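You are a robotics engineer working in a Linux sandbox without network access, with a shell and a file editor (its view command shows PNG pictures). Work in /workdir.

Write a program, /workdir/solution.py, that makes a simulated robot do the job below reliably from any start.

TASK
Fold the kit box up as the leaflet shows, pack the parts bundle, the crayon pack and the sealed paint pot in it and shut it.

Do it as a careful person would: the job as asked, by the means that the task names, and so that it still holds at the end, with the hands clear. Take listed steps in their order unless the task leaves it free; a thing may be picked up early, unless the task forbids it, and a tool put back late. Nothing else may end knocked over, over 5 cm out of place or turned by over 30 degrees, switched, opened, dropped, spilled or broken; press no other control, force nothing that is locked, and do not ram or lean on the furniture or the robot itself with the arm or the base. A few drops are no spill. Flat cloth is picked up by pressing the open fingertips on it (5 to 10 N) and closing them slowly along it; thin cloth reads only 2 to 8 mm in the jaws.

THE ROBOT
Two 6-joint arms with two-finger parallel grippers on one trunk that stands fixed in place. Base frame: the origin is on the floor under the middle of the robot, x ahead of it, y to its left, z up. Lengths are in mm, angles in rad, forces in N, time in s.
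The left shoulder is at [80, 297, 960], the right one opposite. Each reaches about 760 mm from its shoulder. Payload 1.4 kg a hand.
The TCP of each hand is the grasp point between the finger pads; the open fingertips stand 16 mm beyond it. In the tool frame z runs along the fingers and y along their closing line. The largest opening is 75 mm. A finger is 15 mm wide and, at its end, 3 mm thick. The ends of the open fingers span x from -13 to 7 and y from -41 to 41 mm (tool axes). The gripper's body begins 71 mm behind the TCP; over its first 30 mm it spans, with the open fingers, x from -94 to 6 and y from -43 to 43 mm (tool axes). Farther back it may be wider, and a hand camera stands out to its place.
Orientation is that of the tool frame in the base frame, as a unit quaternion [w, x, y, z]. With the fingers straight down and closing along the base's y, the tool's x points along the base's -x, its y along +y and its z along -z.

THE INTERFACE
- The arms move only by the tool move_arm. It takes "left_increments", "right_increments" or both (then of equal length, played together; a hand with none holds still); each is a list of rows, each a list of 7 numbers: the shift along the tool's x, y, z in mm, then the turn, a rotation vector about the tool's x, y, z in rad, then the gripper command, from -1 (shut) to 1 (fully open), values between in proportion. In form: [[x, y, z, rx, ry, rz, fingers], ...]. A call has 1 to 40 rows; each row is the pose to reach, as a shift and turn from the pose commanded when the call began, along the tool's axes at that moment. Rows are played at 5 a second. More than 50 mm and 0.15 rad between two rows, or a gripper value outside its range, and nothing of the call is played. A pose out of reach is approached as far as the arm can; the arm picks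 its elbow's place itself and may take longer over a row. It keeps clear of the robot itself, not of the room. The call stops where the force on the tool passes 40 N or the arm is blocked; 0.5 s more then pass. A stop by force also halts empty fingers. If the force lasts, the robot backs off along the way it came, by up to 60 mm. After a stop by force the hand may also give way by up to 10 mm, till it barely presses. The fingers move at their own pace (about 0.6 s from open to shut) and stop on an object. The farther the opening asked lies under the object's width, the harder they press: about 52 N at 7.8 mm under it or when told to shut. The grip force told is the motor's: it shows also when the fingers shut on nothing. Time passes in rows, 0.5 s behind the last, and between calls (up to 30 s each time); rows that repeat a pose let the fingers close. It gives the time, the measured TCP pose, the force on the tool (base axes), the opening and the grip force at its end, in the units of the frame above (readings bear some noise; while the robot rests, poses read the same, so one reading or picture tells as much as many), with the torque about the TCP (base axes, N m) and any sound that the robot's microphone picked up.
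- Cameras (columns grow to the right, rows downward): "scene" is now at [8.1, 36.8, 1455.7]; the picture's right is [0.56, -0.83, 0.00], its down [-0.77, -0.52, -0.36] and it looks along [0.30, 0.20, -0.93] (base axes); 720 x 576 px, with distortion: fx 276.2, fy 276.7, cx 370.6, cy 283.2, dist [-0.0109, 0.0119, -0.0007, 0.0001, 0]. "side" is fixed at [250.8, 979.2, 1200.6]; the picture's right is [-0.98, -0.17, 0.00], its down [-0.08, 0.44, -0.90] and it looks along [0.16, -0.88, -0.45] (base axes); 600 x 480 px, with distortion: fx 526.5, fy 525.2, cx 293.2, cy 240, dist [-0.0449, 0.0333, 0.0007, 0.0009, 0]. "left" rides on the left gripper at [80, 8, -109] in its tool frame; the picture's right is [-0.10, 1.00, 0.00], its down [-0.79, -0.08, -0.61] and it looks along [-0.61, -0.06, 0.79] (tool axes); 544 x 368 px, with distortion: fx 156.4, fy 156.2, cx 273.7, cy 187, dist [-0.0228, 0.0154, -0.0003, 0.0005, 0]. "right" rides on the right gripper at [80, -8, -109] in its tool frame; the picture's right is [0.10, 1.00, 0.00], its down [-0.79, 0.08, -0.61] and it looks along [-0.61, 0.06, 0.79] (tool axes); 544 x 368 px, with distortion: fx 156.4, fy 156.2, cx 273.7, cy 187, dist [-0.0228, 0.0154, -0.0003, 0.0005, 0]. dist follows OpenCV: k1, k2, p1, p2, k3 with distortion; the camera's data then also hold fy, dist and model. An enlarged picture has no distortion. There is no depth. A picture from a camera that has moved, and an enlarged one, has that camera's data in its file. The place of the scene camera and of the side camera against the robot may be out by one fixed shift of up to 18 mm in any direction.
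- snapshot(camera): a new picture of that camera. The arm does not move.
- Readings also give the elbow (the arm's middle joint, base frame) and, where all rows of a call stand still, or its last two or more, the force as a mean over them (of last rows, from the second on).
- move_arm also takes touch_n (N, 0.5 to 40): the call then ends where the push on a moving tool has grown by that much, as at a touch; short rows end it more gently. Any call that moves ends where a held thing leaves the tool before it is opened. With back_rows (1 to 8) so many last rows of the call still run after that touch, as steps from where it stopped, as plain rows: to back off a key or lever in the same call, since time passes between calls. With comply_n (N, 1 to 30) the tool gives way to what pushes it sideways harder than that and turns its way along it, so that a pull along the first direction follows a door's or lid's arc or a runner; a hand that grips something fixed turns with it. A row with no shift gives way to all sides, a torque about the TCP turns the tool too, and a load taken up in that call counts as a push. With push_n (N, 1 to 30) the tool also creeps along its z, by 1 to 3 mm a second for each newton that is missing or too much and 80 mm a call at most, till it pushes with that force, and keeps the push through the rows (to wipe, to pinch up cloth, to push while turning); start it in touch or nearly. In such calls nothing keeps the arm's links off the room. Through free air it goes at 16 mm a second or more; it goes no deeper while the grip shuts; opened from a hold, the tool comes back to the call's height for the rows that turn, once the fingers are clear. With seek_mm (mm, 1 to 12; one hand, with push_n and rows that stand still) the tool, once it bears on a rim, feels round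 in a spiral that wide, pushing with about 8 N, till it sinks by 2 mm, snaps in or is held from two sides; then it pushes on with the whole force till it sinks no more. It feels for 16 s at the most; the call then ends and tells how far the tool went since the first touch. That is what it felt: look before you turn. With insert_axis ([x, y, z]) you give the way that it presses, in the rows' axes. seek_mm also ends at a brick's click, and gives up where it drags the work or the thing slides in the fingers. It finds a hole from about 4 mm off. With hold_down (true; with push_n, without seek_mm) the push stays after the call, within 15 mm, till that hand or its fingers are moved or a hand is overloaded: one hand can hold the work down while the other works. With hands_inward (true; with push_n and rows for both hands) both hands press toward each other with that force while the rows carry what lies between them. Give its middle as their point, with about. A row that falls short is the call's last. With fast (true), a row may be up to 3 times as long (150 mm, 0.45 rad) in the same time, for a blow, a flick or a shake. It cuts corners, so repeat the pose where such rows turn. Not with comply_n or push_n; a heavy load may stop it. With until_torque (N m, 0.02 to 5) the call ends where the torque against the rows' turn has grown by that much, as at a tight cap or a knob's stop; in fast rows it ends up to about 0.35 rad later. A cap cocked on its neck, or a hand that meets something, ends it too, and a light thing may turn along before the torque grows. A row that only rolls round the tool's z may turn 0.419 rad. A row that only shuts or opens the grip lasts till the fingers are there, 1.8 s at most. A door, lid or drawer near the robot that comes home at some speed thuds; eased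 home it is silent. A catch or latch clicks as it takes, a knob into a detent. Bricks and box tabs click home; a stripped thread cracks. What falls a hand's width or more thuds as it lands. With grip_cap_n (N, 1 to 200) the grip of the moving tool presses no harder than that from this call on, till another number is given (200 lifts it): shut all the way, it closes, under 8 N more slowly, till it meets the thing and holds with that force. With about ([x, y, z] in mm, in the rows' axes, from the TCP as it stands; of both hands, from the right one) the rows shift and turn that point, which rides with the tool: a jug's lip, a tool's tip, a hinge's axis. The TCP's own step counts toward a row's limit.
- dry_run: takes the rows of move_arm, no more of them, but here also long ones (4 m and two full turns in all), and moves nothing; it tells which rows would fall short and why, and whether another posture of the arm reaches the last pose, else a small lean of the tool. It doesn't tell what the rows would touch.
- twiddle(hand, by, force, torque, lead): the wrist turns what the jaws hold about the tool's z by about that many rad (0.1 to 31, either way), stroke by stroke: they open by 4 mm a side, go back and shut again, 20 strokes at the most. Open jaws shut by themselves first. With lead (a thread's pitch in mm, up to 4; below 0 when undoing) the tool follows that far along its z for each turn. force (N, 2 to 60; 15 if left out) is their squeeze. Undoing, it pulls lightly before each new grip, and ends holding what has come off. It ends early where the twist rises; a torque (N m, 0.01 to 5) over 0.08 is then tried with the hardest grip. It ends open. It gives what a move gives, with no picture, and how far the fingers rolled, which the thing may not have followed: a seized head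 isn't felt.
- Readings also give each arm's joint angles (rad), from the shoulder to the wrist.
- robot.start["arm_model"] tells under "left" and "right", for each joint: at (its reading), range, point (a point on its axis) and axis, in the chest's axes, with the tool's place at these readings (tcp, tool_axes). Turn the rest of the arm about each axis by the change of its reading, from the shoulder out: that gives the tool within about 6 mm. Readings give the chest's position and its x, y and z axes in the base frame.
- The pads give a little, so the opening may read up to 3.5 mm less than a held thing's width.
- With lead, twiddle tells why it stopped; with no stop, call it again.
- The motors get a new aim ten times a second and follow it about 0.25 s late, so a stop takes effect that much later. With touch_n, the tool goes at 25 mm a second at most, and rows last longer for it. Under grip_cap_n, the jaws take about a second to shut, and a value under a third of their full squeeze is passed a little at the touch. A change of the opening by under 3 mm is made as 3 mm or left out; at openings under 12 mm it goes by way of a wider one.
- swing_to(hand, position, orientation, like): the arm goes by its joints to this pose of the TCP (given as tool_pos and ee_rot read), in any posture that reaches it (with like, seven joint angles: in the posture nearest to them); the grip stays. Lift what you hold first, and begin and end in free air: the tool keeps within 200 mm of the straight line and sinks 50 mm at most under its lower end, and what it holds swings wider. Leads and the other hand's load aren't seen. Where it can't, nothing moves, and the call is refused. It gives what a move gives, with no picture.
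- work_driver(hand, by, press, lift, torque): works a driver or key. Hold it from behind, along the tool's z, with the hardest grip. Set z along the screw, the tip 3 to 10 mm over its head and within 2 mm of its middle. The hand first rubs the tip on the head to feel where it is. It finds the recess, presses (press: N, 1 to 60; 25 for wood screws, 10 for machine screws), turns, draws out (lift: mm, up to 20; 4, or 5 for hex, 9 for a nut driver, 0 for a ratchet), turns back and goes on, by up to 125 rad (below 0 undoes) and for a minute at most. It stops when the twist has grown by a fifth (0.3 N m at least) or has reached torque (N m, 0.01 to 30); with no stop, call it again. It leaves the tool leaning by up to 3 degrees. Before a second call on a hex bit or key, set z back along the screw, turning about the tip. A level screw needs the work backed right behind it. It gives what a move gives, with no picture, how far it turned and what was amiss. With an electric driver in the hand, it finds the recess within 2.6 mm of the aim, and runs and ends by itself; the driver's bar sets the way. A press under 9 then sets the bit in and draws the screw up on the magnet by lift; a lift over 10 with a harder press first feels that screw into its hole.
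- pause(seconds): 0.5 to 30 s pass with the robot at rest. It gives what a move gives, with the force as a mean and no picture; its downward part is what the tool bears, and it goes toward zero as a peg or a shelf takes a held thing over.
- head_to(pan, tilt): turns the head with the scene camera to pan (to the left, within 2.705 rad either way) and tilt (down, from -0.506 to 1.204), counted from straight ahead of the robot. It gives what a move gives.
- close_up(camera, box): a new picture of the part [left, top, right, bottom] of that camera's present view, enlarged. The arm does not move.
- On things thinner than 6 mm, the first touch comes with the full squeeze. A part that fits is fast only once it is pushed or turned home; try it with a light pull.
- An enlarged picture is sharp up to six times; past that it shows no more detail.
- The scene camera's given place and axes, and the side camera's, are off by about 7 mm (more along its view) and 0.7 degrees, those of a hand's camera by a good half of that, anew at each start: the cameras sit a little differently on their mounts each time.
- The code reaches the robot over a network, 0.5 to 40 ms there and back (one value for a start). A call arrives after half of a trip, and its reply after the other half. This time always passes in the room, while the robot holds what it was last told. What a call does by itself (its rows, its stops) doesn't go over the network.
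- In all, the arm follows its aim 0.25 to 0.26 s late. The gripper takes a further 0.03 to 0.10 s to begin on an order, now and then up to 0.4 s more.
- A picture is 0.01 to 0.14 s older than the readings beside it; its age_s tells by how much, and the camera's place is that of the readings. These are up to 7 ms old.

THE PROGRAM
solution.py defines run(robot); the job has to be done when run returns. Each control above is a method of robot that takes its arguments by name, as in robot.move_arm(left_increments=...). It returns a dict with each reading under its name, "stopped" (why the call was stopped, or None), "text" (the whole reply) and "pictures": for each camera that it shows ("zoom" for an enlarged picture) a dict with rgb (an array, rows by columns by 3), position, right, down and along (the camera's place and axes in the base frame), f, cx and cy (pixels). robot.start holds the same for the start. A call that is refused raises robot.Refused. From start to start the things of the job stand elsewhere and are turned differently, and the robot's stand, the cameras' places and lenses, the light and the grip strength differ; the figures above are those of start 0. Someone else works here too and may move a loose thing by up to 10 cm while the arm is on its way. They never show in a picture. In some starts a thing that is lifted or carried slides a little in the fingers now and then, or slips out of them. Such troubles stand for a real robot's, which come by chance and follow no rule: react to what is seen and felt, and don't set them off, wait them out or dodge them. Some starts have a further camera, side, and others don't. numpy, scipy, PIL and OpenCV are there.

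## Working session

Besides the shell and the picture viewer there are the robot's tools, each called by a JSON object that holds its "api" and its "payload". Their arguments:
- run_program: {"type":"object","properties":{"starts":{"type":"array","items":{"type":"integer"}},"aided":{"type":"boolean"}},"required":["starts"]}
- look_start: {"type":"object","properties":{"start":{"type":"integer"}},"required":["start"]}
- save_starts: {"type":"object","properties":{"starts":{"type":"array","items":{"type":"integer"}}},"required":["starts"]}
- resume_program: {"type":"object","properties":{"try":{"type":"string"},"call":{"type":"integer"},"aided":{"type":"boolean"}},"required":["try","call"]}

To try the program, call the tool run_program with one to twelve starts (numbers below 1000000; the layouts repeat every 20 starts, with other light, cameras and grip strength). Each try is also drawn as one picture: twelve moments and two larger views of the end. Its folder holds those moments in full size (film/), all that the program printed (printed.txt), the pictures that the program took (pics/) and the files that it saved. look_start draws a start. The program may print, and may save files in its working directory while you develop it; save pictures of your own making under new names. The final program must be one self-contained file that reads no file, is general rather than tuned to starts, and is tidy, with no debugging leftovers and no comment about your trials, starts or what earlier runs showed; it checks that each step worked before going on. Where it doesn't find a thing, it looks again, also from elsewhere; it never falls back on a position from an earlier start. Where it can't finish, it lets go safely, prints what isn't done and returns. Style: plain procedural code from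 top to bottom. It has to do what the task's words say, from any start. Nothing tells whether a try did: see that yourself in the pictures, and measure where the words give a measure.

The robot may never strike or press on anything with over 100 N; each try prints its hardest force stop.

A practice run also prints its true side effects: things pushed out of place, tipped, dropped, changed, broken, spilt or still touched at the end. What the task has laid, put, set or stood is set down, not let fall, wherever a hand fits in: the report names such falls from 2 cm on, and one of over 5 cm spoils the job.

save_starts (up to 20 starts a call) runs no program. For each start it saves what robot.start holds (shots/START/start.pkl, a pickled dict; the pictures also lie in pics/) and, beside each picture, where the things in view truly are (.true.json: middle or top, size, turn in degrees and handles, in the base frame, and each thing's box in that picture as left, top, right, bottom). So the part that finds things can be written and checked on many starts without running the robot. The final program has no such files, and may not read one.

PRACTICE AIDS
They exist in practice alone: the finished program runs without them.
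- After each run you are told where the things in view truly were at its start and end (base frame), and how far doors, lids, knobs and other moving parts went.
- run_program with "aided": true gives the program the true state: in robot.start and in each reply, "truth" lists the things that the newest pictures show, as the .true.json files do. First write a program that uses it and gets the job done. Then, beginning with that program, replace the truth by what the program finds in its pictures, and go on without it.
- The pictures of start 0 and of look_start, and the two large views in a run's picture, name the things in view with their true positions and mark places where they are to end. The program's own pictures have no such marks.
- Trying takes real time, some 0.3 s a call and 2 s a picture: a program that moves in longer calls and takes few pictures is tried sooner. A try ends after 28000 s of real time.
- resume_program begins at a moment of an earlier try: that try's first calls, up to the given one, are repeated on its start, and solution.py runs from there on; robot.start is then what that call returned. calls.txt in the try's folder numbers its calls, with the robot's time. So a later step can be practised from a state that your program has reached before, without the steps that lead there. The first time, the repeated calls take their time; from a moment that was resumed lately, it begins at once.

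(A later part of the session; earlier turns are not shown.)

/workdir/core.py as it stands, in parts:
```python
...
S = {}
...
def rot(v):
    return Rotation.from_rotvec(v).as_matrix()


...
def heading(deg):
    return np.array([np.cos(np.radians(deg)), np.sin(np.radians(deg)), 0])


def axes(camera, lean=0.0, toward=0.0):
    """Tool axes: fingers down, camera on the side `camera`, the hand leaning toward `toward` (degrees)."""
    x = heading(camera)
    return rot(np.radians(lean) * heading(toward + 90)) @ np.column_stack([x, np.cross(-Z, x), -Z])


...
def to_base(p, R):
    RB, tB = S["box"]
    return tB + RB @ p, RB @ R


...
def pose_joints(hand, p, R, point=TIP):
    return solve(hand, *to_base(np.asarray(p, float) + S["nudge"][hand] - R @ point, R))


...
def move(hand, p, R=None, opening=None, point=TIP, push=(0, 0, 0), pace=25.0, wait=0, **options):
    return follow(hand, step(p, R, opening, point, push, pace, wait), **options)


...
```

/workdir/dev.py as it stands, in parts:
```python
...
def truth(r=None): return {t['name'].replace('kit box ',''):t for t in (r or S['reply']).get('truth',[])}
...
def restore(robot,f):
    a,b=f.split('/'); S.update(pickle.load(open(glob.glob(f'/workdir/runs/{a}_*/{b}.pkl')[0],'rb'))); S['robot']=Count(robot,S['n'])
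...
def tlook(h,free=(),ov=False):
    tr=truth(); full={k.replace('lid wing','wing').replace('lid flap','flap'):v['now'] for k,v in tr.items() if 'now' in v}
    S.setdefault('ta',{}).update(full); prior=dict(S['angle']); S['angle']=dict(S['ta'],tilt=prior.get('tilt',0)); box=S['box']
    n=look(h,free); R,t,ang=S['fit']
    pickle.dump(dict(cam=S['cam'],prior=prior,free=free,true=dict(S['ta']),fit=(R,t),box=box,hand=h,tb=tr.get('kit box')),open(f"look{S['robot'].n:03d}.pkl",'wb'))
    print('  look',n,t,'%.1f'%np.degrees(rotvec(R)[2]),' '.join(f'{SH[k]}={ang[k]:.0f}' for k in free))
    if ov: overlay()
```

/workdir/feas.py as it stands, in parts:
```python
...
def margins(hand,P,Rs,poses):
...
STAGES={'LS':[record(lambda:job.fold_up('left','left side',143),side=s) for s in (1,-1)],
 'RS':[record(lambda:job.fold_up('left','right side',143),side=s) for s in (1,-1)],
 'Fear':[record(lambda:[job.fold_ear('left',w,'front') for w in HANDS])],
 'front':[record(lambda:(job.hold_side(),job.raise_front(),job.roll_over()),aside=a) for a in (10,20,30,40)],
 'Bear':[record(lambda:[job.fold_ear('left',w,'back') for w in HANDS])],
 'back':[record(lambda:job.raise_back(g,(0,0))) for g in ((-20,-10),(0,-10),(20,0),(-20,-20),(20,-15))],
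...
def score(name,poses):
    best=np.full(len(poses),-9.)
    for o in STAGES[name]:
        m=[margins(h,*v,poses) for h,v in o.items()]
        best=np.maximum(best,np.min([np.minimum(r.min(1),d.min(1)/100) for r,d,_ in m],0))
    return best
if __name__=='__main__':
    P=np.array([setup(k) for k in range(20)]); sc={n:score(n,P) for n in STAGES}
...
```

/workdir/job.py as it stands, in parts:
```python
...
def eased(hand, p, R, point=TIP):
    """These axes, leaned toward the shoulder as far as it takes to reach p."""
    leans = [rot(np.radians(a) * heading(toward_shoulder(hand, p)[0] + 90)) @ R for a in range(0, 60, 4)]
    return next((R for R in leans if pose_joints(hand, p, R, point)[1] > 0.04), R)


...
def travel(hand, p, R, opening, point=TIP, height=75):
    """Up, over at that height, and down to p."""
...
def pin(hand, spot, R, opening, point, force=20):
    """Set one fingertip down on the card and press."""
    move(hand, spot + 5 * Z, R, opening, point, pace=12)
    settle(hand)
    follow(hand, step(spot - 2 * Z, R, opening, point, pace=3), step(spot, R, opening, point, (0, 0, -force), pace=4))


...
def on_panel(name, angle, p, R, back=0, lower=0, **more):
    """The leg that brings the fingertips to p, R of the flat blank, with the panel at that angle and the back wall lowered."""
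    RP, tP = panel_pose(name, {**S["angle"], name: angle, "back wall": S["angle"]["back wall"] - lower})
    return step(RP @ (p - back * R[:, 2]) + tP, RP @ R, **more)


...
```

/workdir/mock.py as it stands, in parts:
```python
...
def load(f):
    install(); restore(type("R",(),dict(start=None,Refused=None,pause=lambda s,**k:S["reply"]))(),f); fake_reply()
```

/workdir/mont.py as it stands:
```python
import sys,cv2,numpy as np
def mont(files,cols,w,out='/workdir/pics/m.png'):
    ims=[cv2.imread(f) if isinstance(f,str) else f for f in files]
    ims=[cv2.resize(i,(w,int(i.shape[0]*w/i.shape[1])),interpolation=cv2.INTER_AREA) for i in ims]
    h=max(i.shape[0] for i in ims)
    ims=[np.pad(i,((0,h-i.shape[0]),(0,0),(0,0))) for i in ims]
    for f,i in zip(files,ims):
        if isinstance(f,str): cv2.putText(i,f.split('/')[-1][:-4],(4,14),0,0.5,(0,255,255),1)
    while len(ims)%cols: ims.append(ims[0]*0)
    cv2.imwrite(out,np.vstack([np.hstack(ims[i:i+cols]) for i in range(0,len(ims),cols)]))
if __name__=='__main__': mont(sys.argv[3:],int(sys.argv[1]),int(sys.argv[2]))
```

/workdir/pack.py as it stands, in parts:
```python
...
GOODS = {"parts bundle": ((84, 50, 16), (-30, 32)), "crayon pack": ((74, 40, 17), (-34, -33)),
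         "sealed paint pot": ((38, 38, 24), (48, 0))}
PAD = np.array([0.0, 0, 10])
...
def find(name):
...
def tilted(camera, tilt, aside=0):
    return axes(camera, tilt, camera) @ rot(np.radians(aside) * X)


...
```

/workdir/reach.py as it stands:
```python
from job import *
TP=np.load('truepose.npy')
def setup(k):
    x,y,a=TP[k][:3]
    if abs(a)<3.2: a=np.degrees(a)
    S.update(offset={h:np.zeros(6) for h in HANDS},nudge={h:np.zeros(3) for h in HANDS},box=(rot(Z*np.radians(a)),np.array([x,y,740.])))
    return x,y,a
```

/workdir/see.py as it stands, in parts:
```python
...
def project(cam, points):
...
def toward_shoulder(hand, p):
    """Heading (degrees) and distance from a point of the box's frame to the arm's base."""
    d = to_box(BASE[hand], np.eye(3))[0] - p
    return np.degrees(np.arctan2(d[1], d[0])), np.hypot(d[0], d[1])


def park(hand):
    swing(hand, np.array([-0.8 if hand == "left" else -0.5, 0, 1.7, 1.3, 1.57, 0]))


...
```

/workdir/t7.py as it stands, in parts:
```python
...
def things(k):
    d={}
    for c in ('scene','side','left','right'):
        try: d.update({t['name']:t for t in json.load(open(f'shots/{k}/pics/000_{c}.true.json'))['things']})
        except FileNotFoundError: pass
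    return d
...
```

View /workdir/pics/m.png

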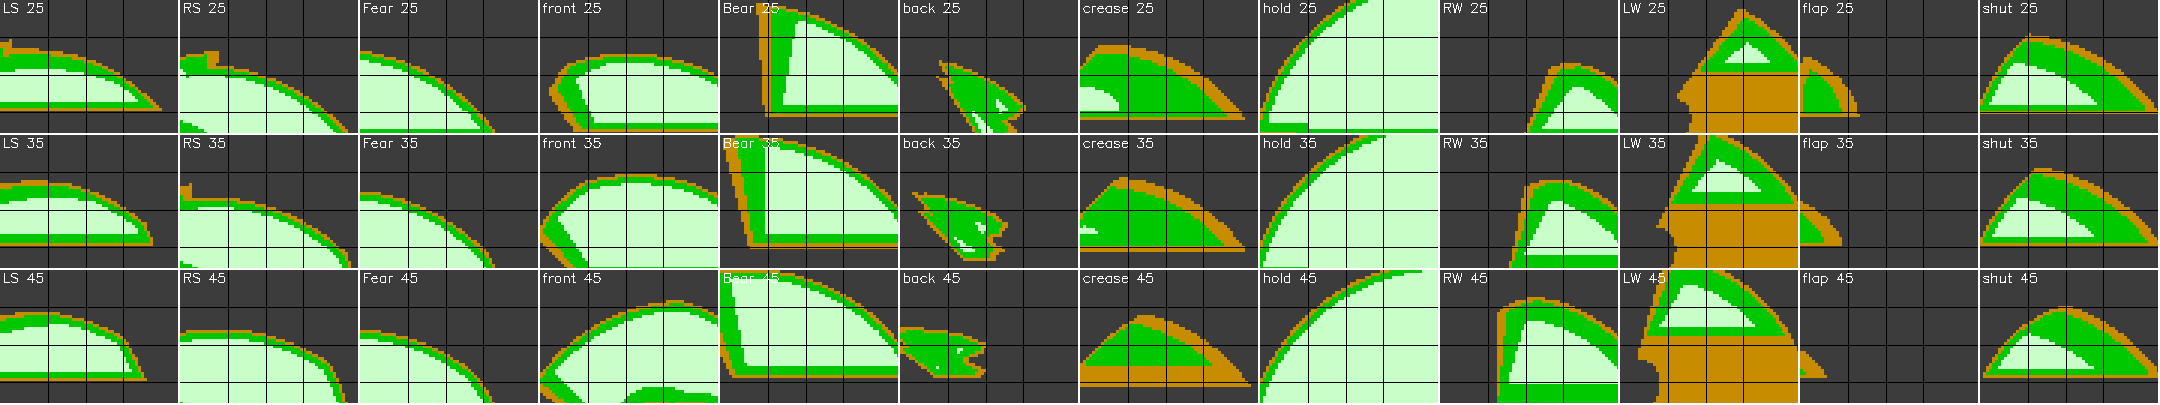

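```bash
cd /workdir && cat > f3.py <<'E'
from feas import *
G=np.array([(x,y,a) for x in (360,385,410) for y in (90,130,170) for a in (30,36,42)],float)
def sc(legs):
    P=np.array([l['p']-l['R']@l['point'] for l in legs]); Rs=np.array([l['R'] for l in legs])
    r,d,_=margins('left',P,Rs,G); return r.min(1),d.min(1)/100
for T in (66,74):
  S['angle']={'back wall':T-26,'lid':26}; res=[]
  for low in (45,36,25):
   for side in (1,-1):
    for a in range(-60,61,10):
     for u in (-50,0,50):
      p,R=np.array([u,286,CARD/2]),rot(np.radians(a)*Z)@np.column_stack([side*X,side*Z,-Y])
      at=lambda angle,part=0,**m:job.on_panel('flap',angle,p,R,lower=part*(T-low),**m)
      r,d=sc([at(0,back=40),at(0),at(30,.3),at(60,.6),at(90,.9),at(115,1),at(62,.2,back=40)])
      m=np.minimum(r,d+.3); res.append((m.min().round(2),np.median(m).round(2),low,side,a,u))
  print('flap',T,*sorted(res)[::-1][:8],sep='\n  ')
  for which,out in (('right',1),('left',-1)):
    res=[]
    for a in range(-10,41,5):
     for b in (-20,-10,0,10,20):
      p=np.array([out*114,246,CARD/2]); R=rot(-out*np.radians(a)*Z)@np.column_stack([-out*X,-out*Z,-Y])
      at=lambda angle,**m:job.on_panel(which+' wing',angle,p,R,**m)
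      if b: continue
      r,d=sc([at(0,back=45)]+[at(k) for k in (0,40,80,120,166)]+[at(94,back=50)])
      print(which,T,a,r.min().round(2),np.median(r).round(2),'plate',d.min().round(2),np.median(d).round(2))
E
python3 f3.py | sed 's/np.float64//g'
```

```text
flap
  66
  ((0.07), (0.26), 25, -1, 40, 50)
  ((0.06), (0.27), 25, -1, 30, 50)
  ((0.06), (0.2), 25, -1, 50, 50)
  ((0.02), (0.3), 36, -1, 40, 50)
  ((0.02), (0.26), 36, -1, 50, 50)
  ((0.01), (0.22), 36, -1, 30, 50)
  ((0.01), (0.17), 25, -1, 20, 50)
  ((-0.03), (0.1), 25, -1, 30, 0)
right 66 -10 -0.77 -0.44 plate 0.56 1.0
right 66 -5 -0.7 -0.35 plate 0.68 1.09
right 66 0 -0.63 -0.27 plate 0.66 1.04
right 66 5 -0.56 -0.19 plate 0.61 0.98
right 66 10 -0.48 -0.11 plate 0.57 0.93
right 66 15 -0.41 -0.05 plate 0.52 0.88
right 66 20 -0.34 0.01 plate 0.47 0.83
right 66 25 -0.43 -0.05 plate 0.43 0.77
right 66 30 -0.51 -0.18 plate 0.4 0.69
right 66 35 -0.57 -0.33 plate 0.34 0.62
right 66 40 -0.67 -0.51 plate 0.27 0.55
left 66 -10 -1.07 -0.06 plate 0.07 0.07
left 66 -5 -0.98 0.18 plate 0.05 0.05
left 66 0 -0.84 0.3 plate 0.02 0.02
left 66 5 -0.49 0.3 plate -0.02 -0.02
left 66 10 -0.26 0.3 plate -0.07 -0.07
left 66 15 -0.04 0.29 plate -0.12 -0.12
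left 66 20 -0.04 0.3 plate -0.17 -0.17
left 66 25 0.0 0.28 plate -0.24 -0.24
left 66 30 0.06 0.22 plate -0.31 -0.31
left 66 35 0.11 0.16 plate -0.38 -0.38
left 66 40 0.03 0.1 plate -0.46 -0.46
flap
  74
  ((-0.07), (0.2), 25, -1, 50, 50)
  ((-0.07), (0.19), 25, -1, 40, 50)
  ((-0.09), (0.11), 25, -1, 60, 50)
  ((-0.11), (0.1), 25, -1, 30, 50)
  ((-0.12), (0.2), 36, -1, 50, 50)
  ((-0.12), (0.17), 36, -1, 60, 50)
  ((-0.13), (0.13), 36, -1, 40, 50)
  ((-0.15), (0.16), 45, -1, 50, 50)
right 74 -10 -0.57 -0.27 plate 0.86 1.26
right 74 -5 -0.51 -0.2 plate 0.97 1.33
right 74 0 -0.44 -0.13 plate 0.92 1.27
right 74 5 -0.38 -0.07 plate 0.87 1.21
right 74 10 -0.32 -0.01 plate 0.82 1.15
right 74 15 -0.26 0.06 plate 0.76 1.1
right 74 20 -0.38 -0.01 plate 0.71 1.04
right 74 25 -0.45 -0.14 plate 0.66 0.99
right 74 30 -0.5 -0.27 plate 0.62 0.92
right 74 35 -0.61 -0.44 plate 0.58 0.84
right 74 40 -0.75 -0.57 plate 0.49 0.76
left 74 -10 -0.5 0.14 plate 0.22 0.25
left 74 -5 -0.39 0.3 plate 0.2 0.21
left 74 0 -0.26 0.37 plate 0.16 0.17
left 74 5 -0.11 0.42 plate 0.12 0.12
left 74 10 0.05 0.36 plate 0.08 0.08
left 74 15 0.17 0.29 plate 0.02 0.02
left 74 20 0.17 0.22 plate -0.04 -0.04
left 74 25 0.1 0.15 plate -0.1 -0.1
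left 74 30 0.0 0.08 plate -0.18 -0.18
left 74 35 -0.1 0.01 plate -0.25 -0.25
left 74 40 -0.2 -0.07 plate -0.33 -0.33
```

```bash
cd /workdir && cat > f4.py <<'E'
from feas import *
def pk(legs): return {'left':(np.array([l['p']-l['R']@l['point'] for l in legs]),np.array([l['R'] for l in legs]))}
def flap(T,low,a,u):
    S['angle']={'back wall':T-26,'lid':26}
    p,R=np.array([u,286,CARD/2]),rot(np.radians(a)*Z)@np.column_stack([-X,-Z,-Y])
    at=lambda angle,part=0,**m:job.on_panel('flap',angle,p,R,lower=part*(T-low),**m)
    return pk([at(0,back=40),at(0),at(30,.3),at(60,.6),at(90,.9),at(115,1),at(62,.2,back=40)])
def wing(T,out,a,most=166):
    S['angle']={'back wall':T-26,'lid':26}
    p=np.array([out*114,246,CARD/2]); R=rot(-out*np.radians(a)*Z)@np.column_stack([-out*X,-out*Z,-Y])
    at=lambda angle,**m:job.on_panel(('right' if out>0 else 'left')+' wing',angle,p,R,**m)
    return pk([at(0,back=45)]+[at(k) for k in (0,40,80,120,most)]+[at(94,back=50)])
def show(names,yaws=(25,35,45,55)):
    xs,ys=np.arange(600,240,-8.),np.arange(330,-150,-8.); rows=[]
    for yaw in yaws:
        G=np.array([(x,y,yaw) for x in xs for y in ys]); row=[]
        for n in names:
            s=np.min([score(k,G) for k in n.split('+')],0).reshape(len(xs),-1); im=np.zeros(s.shape+(3,),np.uint8)+60; im[s>0]=(0,140,200); im[s>.08]=(0,200,0); im[s>.25]=(200,255,200)
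            im=cv2.resize(im,None,fx=3,fy=3,interpolation=0)
            for x in (300,400,500): im[int((600-x)*3/8)]=0
            for y in (0,100,200): im[:,int((330-y)*3/8)]=0
            cv2.putText(im,f'{n[:14]} {yaw}',(2,12),0,.45,(255,255,255)); im[:,-2:]=255; im[-2:]=255; row.append(im)
        rows.append(np.hstack(row))
    cv2.imwrite('pics/m.png',np.vstack(rows))
if __name__=='__main__':
    for T in (55,72):
        STAGES[f'R{T}']=[wing(T,1,a) for a in (5,12,20)]; STAGES[f'L{T}']=[wing(T,-1,a) for a in (0,6,12)]
        STAGES[f'F{T}']=[flap(T,low,a,u) for low in (25,) for a in (0,15,30,45) for u in (0,45)]
    STAGES['Fflat']=[flap(55,5,a,u) for a in (0,15,30,45) for u in (0,45)]
    show(['R55','L55','F55','Fflat','R72','L72','F72','R72+L72+F72+crease+shut'])
E
python3 f4.py
```

```text
(no output)
```

View /workdir/pics/m.png

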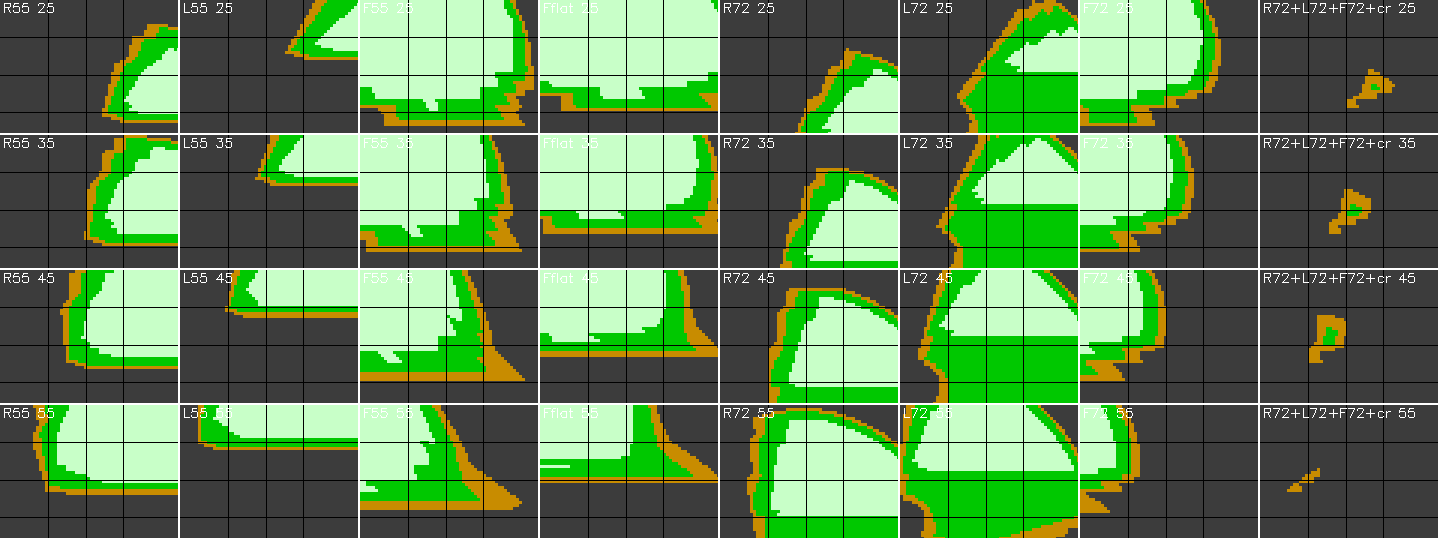

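```bash
cd /workdir && cat > solution.py <<'E'
import sys; sys.path.insert(0,'/workdir')
from pack import *
def run(robot):
    restore(robot,'022/cal')
    S.setdefault('angle',{})
    h='left'; spot=np.array([0,0,CARD])
    R=lambda a=0:axes(150+a)
    travel(h,spot+30*Z,R(),75); tlook(h); say(h,'above')
    pin(h,spot,R(),75,TIP,8); say(h,'pinned')
    move(h,spot+[-25,20,0],R(),75,push=(0,0,-8),pace=8,wait=2); say(h,'dragged')
    move(h,spot+[-25,20,0],R(12),75,push=(0,0,-8),pace=8,wait=2); say(h,'turned')
    move(h,spot,R(0),75,push=(0,0,-8),pace=8,wait=2); say(h,'back')
    move(h,spot+50*Z); tlook(h); say(h,'up')
    park(h)
    h='right'
    for name in ('crayon pack','sealed paint pot'):
        p,yaw=find(name); print(name,p,yaw, truth().get('cutting mat'), [k for k in truth() if k not in SH])
        top=p+GOODS[name][0][2]*Z; back,far=toward_shoulder(h,top)
        R=eased(h,top+25*Z,axes(back))
        travel(h,top+25*Z,R,0); pin(h,top,R,0,TIP,6); say(h,'pinned')
        move(h,top+25*heading(back),R,0,push=(0,0,-6),pace=6,wait=2); say(h,'dragged')
        move(h,top+25*heading(back)+40*Z,R); print(find(name))
E
```

```text
(no output)
```

{"api": "resume_program", "payload": {"try": "022_start18", "call": 24, "aided": true}}

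```text
start 18: the program ran to its end; ended at 87 s after 36 calls; force stops 0; side effects: none; picture: runs/087_start18/film.png
truly, at the start (base frame, mm): kit box middle [376.0, 122.0, 741.0], turned 35.0 degrees; parts bundle middle [658.0, -39.0, 755.0], turned -37.0 degrees; kit box inside top [375.0, 123.0, 743.0], turned 35.0 degrees; crayon pack middle [610.0, -103.0, 755.0], turned -37.0 degrees; sealed paint pot middle [563.0, -168.0, 759.0], turned -37.0 degrees; kit box left side middle [284.0, 57.0, 741.0], turned to 0.0 degrees (shut 90.0, open 0.0); kit box left front ear middle [342.0, -25.0, 741.0], turned to 0.0 degrees (shut 90.0, open 0.0); kit box back wall middle [319.0, 204.0, 741.0], turned to -0.0 degrees (shut 90.0, open 0.0); kit box left back ear middle [227.0, 139.0, 741.0], turned to 0.0 degrees (shut 90.0, open 0.0); kit box front wall middle [434.0, 40.0, 741.0], turned to -0.0 degrees (shut 90.0, open 0.0); kit box wall top middle [446.0, 22.0, 741.0], turned to 0.0 degrees (shut 90.0, open 0.0); kit box right side middle [468.0, 187.0, 741.0], turned to 0.0 degrees (shut 90.0, open 0.0); kit box inner wall middle [459.0, 4.0, 741.0], turned to 0.0 degrees (shut 90.0, open 0.0); kit box lid middle [264.0, 282.0, 741.0], turned to 0.0 degrees (shut 90.0, open 0.0); kit box right back ear middle [411.0, 268.0, 741.0], turned to 0.0 degrees (shut 90.0, open 0.0); kit box left lid wing middle [178.0, 225.0, 741.0], turned to 0.0 degrees (shut 90.0, open 0.0)
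truly, at the end (base frame, mm): kit box middle [369.0, 121.0, 741.0], turned 35.0 degrees; parts bundle middle [658.0, -39.0, 755.0], turned -37.0 degrees; kit box inside top [368.0, 123.0, 743.0], turned 35.0 degrees; crayon pack middle [592.0, -110.0, 755.0], turned -37.0 degrees; sealed paint pot middle [543.0, -173.0, 759.0], turned -36.0 degrees; goods board middle [610.0, -103.0, 743.0], turned -37.0 degrees; kit box inner wall middle [451.0, 3.0, 742.0], turned to -0.0 degrees (shut 90.0, open 0.0); kit box wall top middle [439.0, 21.0, 742.0], turned to -0.0 degrees (shut 90.0, open 0.0); kit box front wall middle [426.0, 39.0, 742.0], turned to 0.0 degrees (shut 90.0, open 0.0); kit box left front ear middle [334.0, -26.0, 742.0], turned to -0.0 degrees (shut 90.0, open 0.0); kit box right front ear middle [519.0, 103.0, 742.0], turned to -0.0 degrees (shut 90.0, open 0.0); kit box lid flap middle [205.0, 356.0, 741.0], turned to 0.0 degrees (shut 90.0, open 0.0); kit box right lid wing middle [340.0, 343.0, 742.0], turned to 0.0 degrees (shut 90.0, open 0.0); kit box lid middle [257.0, 281.0, 742.0], turned to -0.0 degrees (shut 90.0, open 0.0); kit box left side middle [276.0, 57.0, 742.0], turned to 0.1 degrees (shut 90.0, open 0.0); kit box right side middle [461.0, 186.0, 742.0], turned to 0.1 degrees (shut 90.0, open 0.0)
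truly, parts that move: kit box left side turns from 90 (shut) to 0 (open) degrees: 0 at the start, 0 to 0.1 on the way, 0.1 at the end; kit box left front ear turns from 90 (shut) to 0 (open) degrees: 0 at the start, 0 to 0 on the way, -0 at the end; kit box back wall turns from 90 (shut) to 0 (open) degrees: -0 at the start, -0 to -0 on the way, 0 at the end; kit box left back ear turns from 90 (shut) to 0 (open) degrees: 0 at the start, 0 to 0.1 on the way, 0.1 at the end; kit box front wall turns from 90 (shut) to 0 (open) degrees: -0 at the start, -0 to -0 on the way, 0 at the end; kit box wall top turns from 90 (shut) to 0 (open) degrees: 0 at the start, 0 to 0 on the way, -0 at the end; kit box right side turns from 90 (shut) to 0 (open) degrees: 0 at the start, 0 to 0.1 on the way, 0.1 at the end; kit box inner wall turns from 90 (shut) to 0 (open) degrees: 0 at the start, 0 to 0 on the way, -0 at the end
  look 105 [ 1.5 -0.5 -0.5] 0.4 
above l [-1.5  0.6 33.6] lean [0. 0.] F [ 0. -3.  2.] w74.9 g0  box 376,122,741 35 t0
pinned l [-0.1  1.4  2.7] lean [-0. -0.] F [-1.  0.  5.] w74.9 g0 
dragged l [-6.2  2.2  3.5] lean [-4.  3.] F [ 5. -4.  5.] w74.9 g0  box 374,122,741 35 t0
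turned l [-3.2  3.7  3.8] lean [-5.  3.] F [ 3. -6.  5.] w74.9 g0  box 369,121,741 35 t0
back l [-0.5  2.8  1.6] lean [ 0. -1.] F [-2.  5.  8.] w74.9 g0 
  look 112 [-7.1  4.7 -0. ] -0.2 
up l [10.7 -7.7 55.9] lean [-0.  1.] F [-3.  4. -1.] w74.9 g0 
crayon pack [  68.9 -321.7    6.5] -72.0 None ['kit box', 'parts bundle', 'inside', 'crayon pack', 'sealed paint pot', 'box leaflet']
pinned r [  67.4 -320.4   20.7] lean [-23.   6.] F [ 6. -1.  4.] w0.0 g44 
dragged r [  49.9 -315.8   21.8] lean [-24.   6.] F [ 8. -1.  3.] w0.0 g45 
(array([  50.2, -317.1,    6.5]), -72.0)
sealed paint pot [  -6.8 -348.     7. ] -72.0 None ['kit box', 'parts bundle', 'inside', 'crayon pack', 'sealed paint pot', 'goods board']
pinned r [  -9.  -348.    26.9] lean [-11.   4.] F [ 4. -1.  3.] w0.0 g45 
dragged r [ -28.6 -340.8   26.6] lean [-12.   4.] F [1. 1. 3.] w0.0 g45 
(array([ -26.1, -340.6,    7. ]), -71.0)
```

```bash
cd /workdir && python3 - <<'E'
from t7 import *
geo=pickle.load(open('geo.pkl','rb')); print(type(geo), geo[0] if not isinstance(geo,dict) else list(geo.items())[0])
for k in range(20):
    x,y,a=setup(k); d=things(k); L=d.get('box leaflet'); B=d.get('goods board')
    if k==0: print(L,B,[n for n in d if 'kit' not in n])
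    n=heading(44); t=lambda p:np.array(p[:2])@n[:2]; s=lambda p:np.array(p[:2])@heading(134)[:2]
    print(k,'box t%.0f s%.0f a%.0f'%(t((x,y)),s((x,y)),a),'| leaf t%.0f s%.0f yaw %.0f'%(t(L['centre']),s(L['centre']),L['yaw']) if L else '', '| board t%.0f s%.0f yaw %.0f'%(t(B['centre']),s(B['centre']),B['yaw']) if B else '')
print('W',t((380,140)),s((380,140)),t((420,80)),s((420,80)))
E
```

```text
<class 'dict'> (0, {'edge': array([ -1.1, 385.6]), 'leaf': None, 'board': array([[640.8, 195.9],
       [774.7, -27. ],
       [663.2, -93.9],
       [529.3, 129. ],
       [640.8, 195.9]])})
None None ['parts bundle', 'crayon pack', 'sealed paint pot']
0 box t436 s-66 a23  
1 box t378 s-109 a37  
2 box t389 s-204 a72  
3 box t342 s-111 a63  
4 box t405 s-201 a54  
5 box t320 s-100 a25  | board t346 s-389 yaw 108
6 box t426 s-144 a53  
7 box t312 s-225 a29  
8 box t398 s-154 a44  
9 box t364 s-114 a47  
10 box t480 s-84 a20  
11 box t388 s-82 a39  | board t398 s-419 yaw -85
12 box t422 s-86 a13  
13 box t380 s-86 a69  
14 box t444 s-82 a68  
15 box t357 s-192 a19  
16 box t288 s-149 a24  
17 box t329 s-188 a31  
18 box t355 s-174 a35  
19 box t331 s-184 a21  
W 370.60129599294703 -163.26260872700786 357.6953857789533 -234.2093315656868
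```

```bash
cd /workdir && python3 - <<'E'
import pickle,glob
from dev import *
for f in ('083/done','068/back','022/cal'):
    a,b=f.split('/'); s=pickle.load(open(glob.glob(f'runs/{a}_*/{b}.pkl')[0],'rb'))
    print([t for t in s['reply'].get('truth',[]) if 'kit' not in t['name'] and ('leaf' in t['name'] or 'board' in t['name'])])
for k in range(20):
    st=pickle.load(open(f'shots/{k}/start.pkl','rb')); print(k,st['head pan, tilt'],st['pictures']['scene']['position'],list(st['pictures']),end=' ;')
E
ls runs/087_start18 runs/087_start18/pics | head -30; grep -l leaflet runs/*/pics/*.json 2>/dev/null | head -3
```

```text
[]
[]
[]
0 [0.597, 1.201] [   8.1   36.8 1455.7] ['scene', 'right', 'left', 'side'] ;1 [0.257, 1.1] [  26.6   19.  1462.8] ['scene', 'right', 'left', 'side'] ;2 [0.164, 1.037] [  33.6   13.2 1467.8] ['scene', 'right', 'left', 'side'] ;3 [0.072, 1.117] [  27.2    5.2 1461.5] ['scene', 'right', 'left', 'side'] ;4 [0.241, 1.007] [  34.9   19.8 1470.2] ['scene', 'right', 'left', 'side'] ;5 [0.319, 1.127] [  22.8   22.6 1460.8] ['scene', 'right', 'left', 'side'] ;6 [0.054, 1.087] [  30.1    4.1 1463.8] ['scene', 'right', 'left', 'side'] ;7 [0.122, 0.956] [  40.7   10.6 1474.4] ['scene', 'right', 'left', 'side'] ;8 [-0.002, 1.051] [  33.4   -0.1 1466.6] ['scene', 'right', 'left', 'side'] ;9 [-0.087, 1.0] [  37.5   -7.2 1470.7] ['scene', 'right', 'left', 'side'] ;10 [0.456, 1.091] [  22.1   33.3 1463.5] ['scene', 'right', 'left', 'side'] ;11 [0.377, 1.079] [  25.5   28.4 1464.5] ['scene', 'right', 'left', 'side'] ;12 [0.271, 1.051] [  30.5   21.3 1466.5] ['scene', 'right', 'left', 'side'] ;13 [0.332, 0.969] [  35.6   28.1 1473.4] ['scene', 'right', 'left', 'side'] ;14 [0.255, 1.025] [  33.    20.5 1468.7] ['scene', 'right', 'left', 'side'] ;15 [0.255, 1.052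] [  30.7   20.  1466.4] ['scene', 'right', 'left', 'side'] ;16 [0.237, 1.138] [  23.4   16.9 1460.1] ['scene', 'right', 'left', 'side'] ;17 [-0.028, 1.058] [  32.7   -2.2 1466. ] ['scene', 'right', 'left', 'side'] ;18 [0.183, 1.058] [  31.5   14.4 1466. ] ['scene', 'right', 'left', 'side'] ;19 [-0.033, 1.065] [  32.2   -2.6 1465.6] ['scene', 'right', 'left', 'side'] ;runs/087_start18:
calls.txt
film
film.png
look028.pkl
look038.pkl
pics
printed.txt
solution.py

runs/087_start18/pics:
035_left.json
035_left.png
047_left.json
047_left.png
```

```bash
cd /workdir && python3 mont.py 2 800 shots/6/pics/000_scene.png shots/6/pics/000_side.png
```

```text
(no output)
```

View /workdir/pics/m.png

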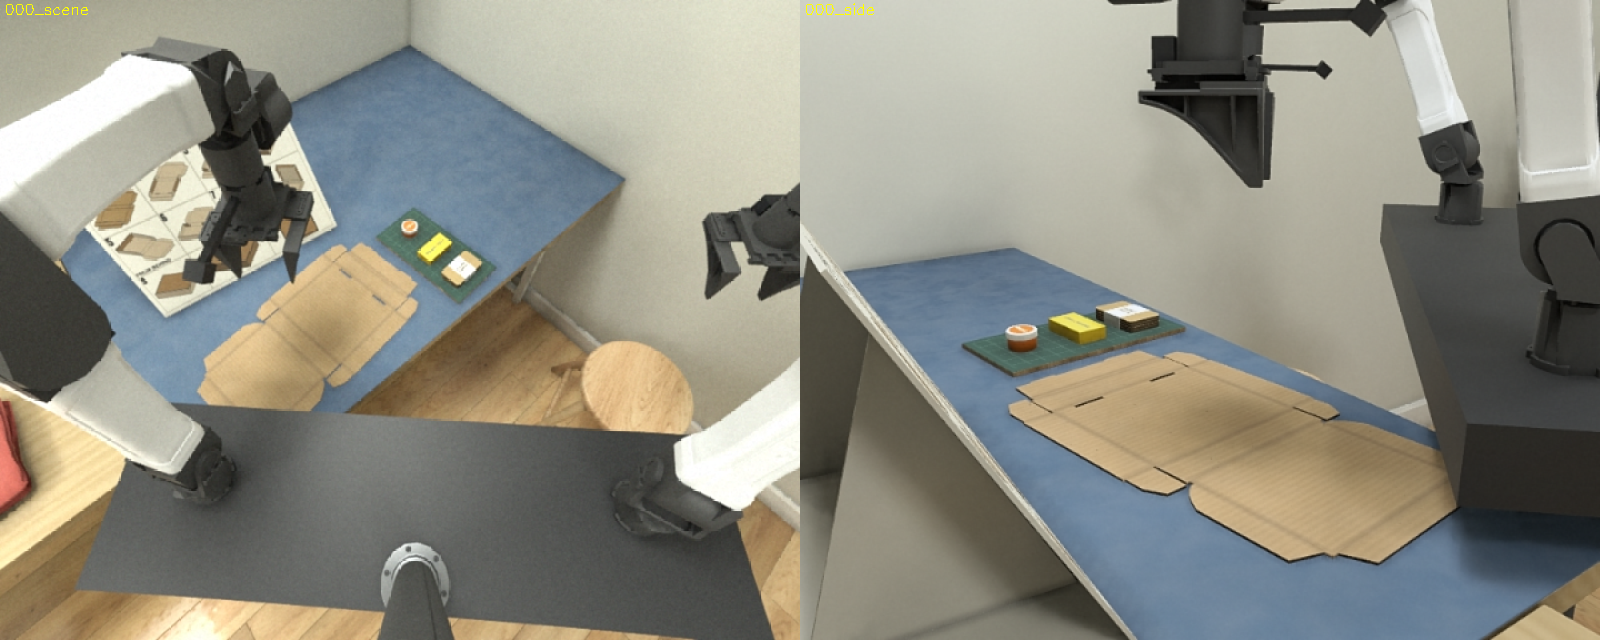

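```bash
cd /workdir && python3 - <<'E'
from dev import *
st=pickle.load(open('shots/6/start.pkl','rb')); sc,sd=st['pictures']['scene'],st['pictures']['side']
def f(x):
    X0,Z1,Z0,y1,y2,a,b=x
    return np.concatenate([project(sd,[X0,y1,Z1])-(501,317),project(sd,[X0,y1,Z0])-(491,380),project(sd,[X0,y2,Z1])-(436.5,154.5),project(sd,[X0,y2,Z0])-(435,178.5),
      project(sc,[X0,a,Z1])-np.array((350,412))*.9,project(sc,[X0,b,Z1])-np.array((600,428))*.9])
r=least_squares(f,[150,900,850,400,-400,100,-200]); print(r.x,r.fun)
E
```

```text
[ 164.5  861.9  797.2  426.1 -446.5  109.6 -283.5] [-1.2  0.8  1.5 -0.7 -0.1 -2.1 -0.6  1.9 -0.1  1.2  0.1 -1.2]
```

```bash
cd /workdir && cat > t12.py <<'E'
from t7 import *
from pack import tilted,PAD
for k in range(20):
    setup(k); S['box']=(np.eye(3),np.array([0,0,740.])); d=things(k); s=''
    for n in ('parts bundle','crayon pack','sealed paint pot'):
        t=d[n]; p=np.array([*t['centre'][:2],8.]); s+=' |'
        for h in ('right','left'):
            cams=range(90,280,10) if 'pot' in n else [t['yaw']+a+b for a in (0,180) for b in (-8,0,8)]
            def ok(p,am): return any(min(pose_joints(h,p+z*Z,tilted(c,tl,a))[1] for z in (0,30))>0.02 for c in cams for tl in range(0,40,7) for a in (-am,0,am))
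            b=heading(toward_shoulder(h,p)[0])
            s+=f" {h[0]}"+str(next((dd for dd in range(0,300,20) if ok(p+dd*b,7)),'-')).ljust(3)
    print(f'{k:2d}',s)
E
python3 t12.py
```

```text
 0  | r60  l0   | r60  l40  | r60  l80 
 1  | r0   l120 | r0   l40  | r0   l0  
 2  | r120 l140 | r40  l120 | r0   l80 
 3  | r0   l0   | r0   l20  | r0   l60 
 4  | r0   l0   | r60  l0   | r120 l20 
 5  | r0   l0   | r0   l0   | r0   l0  
 6  | r0   l0   | r0   l0   | r40  l0  
 7  | r40  l80  | r0   l60  | r0   l60 
 8  | r0   l180 | r0   l100 | r0   l20 
 9  | r0   l0   | r0   l40  | r0   l80 
10  | r160 l0   | r80  l0   | r0   l0  
11  | r60  l60  | r0   l0   | r0   l0  
12  | r0   l0   | r40  l0   | r60  l40 
13  | r0   l120 | r0   l40  | r0   l0  
14  | r0   l0   | r40  l0   | r60  l60 
15  | r0   l60  | r40  l140 | r80  l160
16  | r0   l160 | r0   l80  | r0   l0  
17  | r20  l220 | r0   l140 | r0   l0  
18  | r40  l60  | r0   l60  | r0   l60 
19  | r0   l220 | r0   l140 | r0   l20 
```

```bash
cd /workdir && cat > t13.py <<'E'
from t7 import *
from pack import *
np.set_printoptions(precision=2)
rows={}
for k in range(20):
    setup(k); st=pickle.load(open(f'shots/{k}/start.pkl','rb')); d=things(k)
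    for c in ('scene','left','right'):
        cam=st['pictures'][c]; L=np.log(cv2.GaussianBlur(cam['rgb'].astype(np.float32),(0,0),.8)+8); r,g,b=L.transpose(2,0,1)
        blue=(r-b<-.2)&(g-b<-.02)
        if blue.sum()<500: continue
        ref=np.median(L[blue],0); f=lambda v:[v[0]-v[1],v[1]-v[2],v[1]]
        rows.setdefault('table '+c,[]).append(f(ref))
        def at(p):
            u,v=project(cam,p).round().astype(int)
            return L[v,u] if 0<=u<L.shape[1] and 0<=v<L.shape[0] else None
        if c=='right': continue
        for n,p in (('card',to_base(np.array([-60,-100,2.]),np.eye(3))[0]),('card shade',to_base(np.array([0,0,2.]),np.eye(3))[0])):
            v=at(p)
            if v is not None and v[0]>v[2]+.15: rows.setdefault(n+' '+c,[]).append(f(v)); rows.setdefault(n+' rel '+c,[]).append(f(v-ref))
        if c=='scene':
            cp=d['crayon pack']; a=heading(cp['yaw']); p=np.array(cp['centre'],float)
            for n,q in (('board',p+52*a-8*Z),('board',p-52*a-8*Z),('yellow',p+8*Z+14*np.cross(Z,a))):
                v=at(q); 
                if abs(v[0]-v[1])>.1 or abs(v[1]-v[2])>.2: rows.setdefault(n,[]).append(f(v)); rows.setdefault(n+' rel',[]).append(f(v-ref))
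            w=L[(g>5.1)&(abs(r-b)<.3)]; rows.setdefault('white rel',[]).append(f(np.median(w,0)-ref)); rows.setdefault('white',[]).append(f(np.median(w,0)))
            v=at(np.array([100,0,862.])); rows.setdefault('plate rel',[]).append(f(v-ref))
for n,v in sorted(rows.items()): v=np.array(v); print(n.ljust(22),len(v),'lo',np.percentile(v,4,0),'med',np.median(v,0),'hi',np.percentile(v,96,0))
E
python3 t13.py
```

```text
board                  27 lo [-0.25  0.04  4.59] med [-0.14  0.15  4.75] hi [0.1  1.01 5.48]
board rel              27 lo [-0.09  0.17 -0.28] med [-0.02  0.26 -0.16] hi [0.22 1.13 0.6 ]
card left              20 lo [0.1  0.19 4.85] med [0.17 0.26 5.02] hi [0.2  0.34 5.21]
card rel left          20 lo [ 0.26  0.31 -0.1 ] med [0.3  0.4  0.14] hi [0.32 0.44 0.27]
card rel scene         19 lo [0.3  0.41 0.09] med [0.31 0.43 0.23] hi [0.32 0.46 0.32]
card scene             19 lo [0.14 0.25 4.98] med [0.16 0.29 5.15] hi [0.2  0.36 5.29]
card shade left        20 lo [0.12 0.26 4.86] med [0.18 0.31 5.01] hi [0.21 0.37 5.19]
card shade rel left    20 lo [ 0.31  0.42 -0.02] med [0.32 0.45 0.1 ] hi [0.33 0.47 0.24]
card shade rel scene   20 lo [ 0.31  0.43 -0.02] med [0.32 0.46 0.1 ] hi [0.33 0.47 0.26]
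card shade scene       20 lo [0.14 0.26 4.85] med [0.18 0.32 5.06] hi [0.22 0.37 5.2 ]
plate rel              20 lo [ 0.15  0.15 -0.2 ] med [ 0.15  0.16 -0.11] hi [ 0.17  0.17 -0.08]
table left             20 lo [-0.2  -0.19  4.79] med [-0.14 -0.13  4.91] hi [-0.11 -0.1   5.05]
table right            20 lo [-0.21 -0.18  4.68] med [-0.15 -0.14  4.86] hi [-0.12 -0.12  5.04]
table scene            20 lo [-0.17 -0.18  4.84] med [-0.15 -0.14  4.9 ] hi [-0.11 -0.1   5.05]
white                  20 lo [0.   0.05 5.25] med [0.03 0.08 5.31] hi [0.06 0.13 5.37]
white rel              20 lo [0.16 0.21 0.28] med [0.17 0.22 0.39] hi [0.18 0.23 0.48]
yellow                 18 lo [-0.06  0.31  4.4 ] med [0.05 0.81 5.44] hi [0.18 1.22 5.57]
yellow rel             18 lo [ 0.09  0.46 -0.48] med [0.2  0.93 0.55] hi [0.31 1.33 0.62]
```

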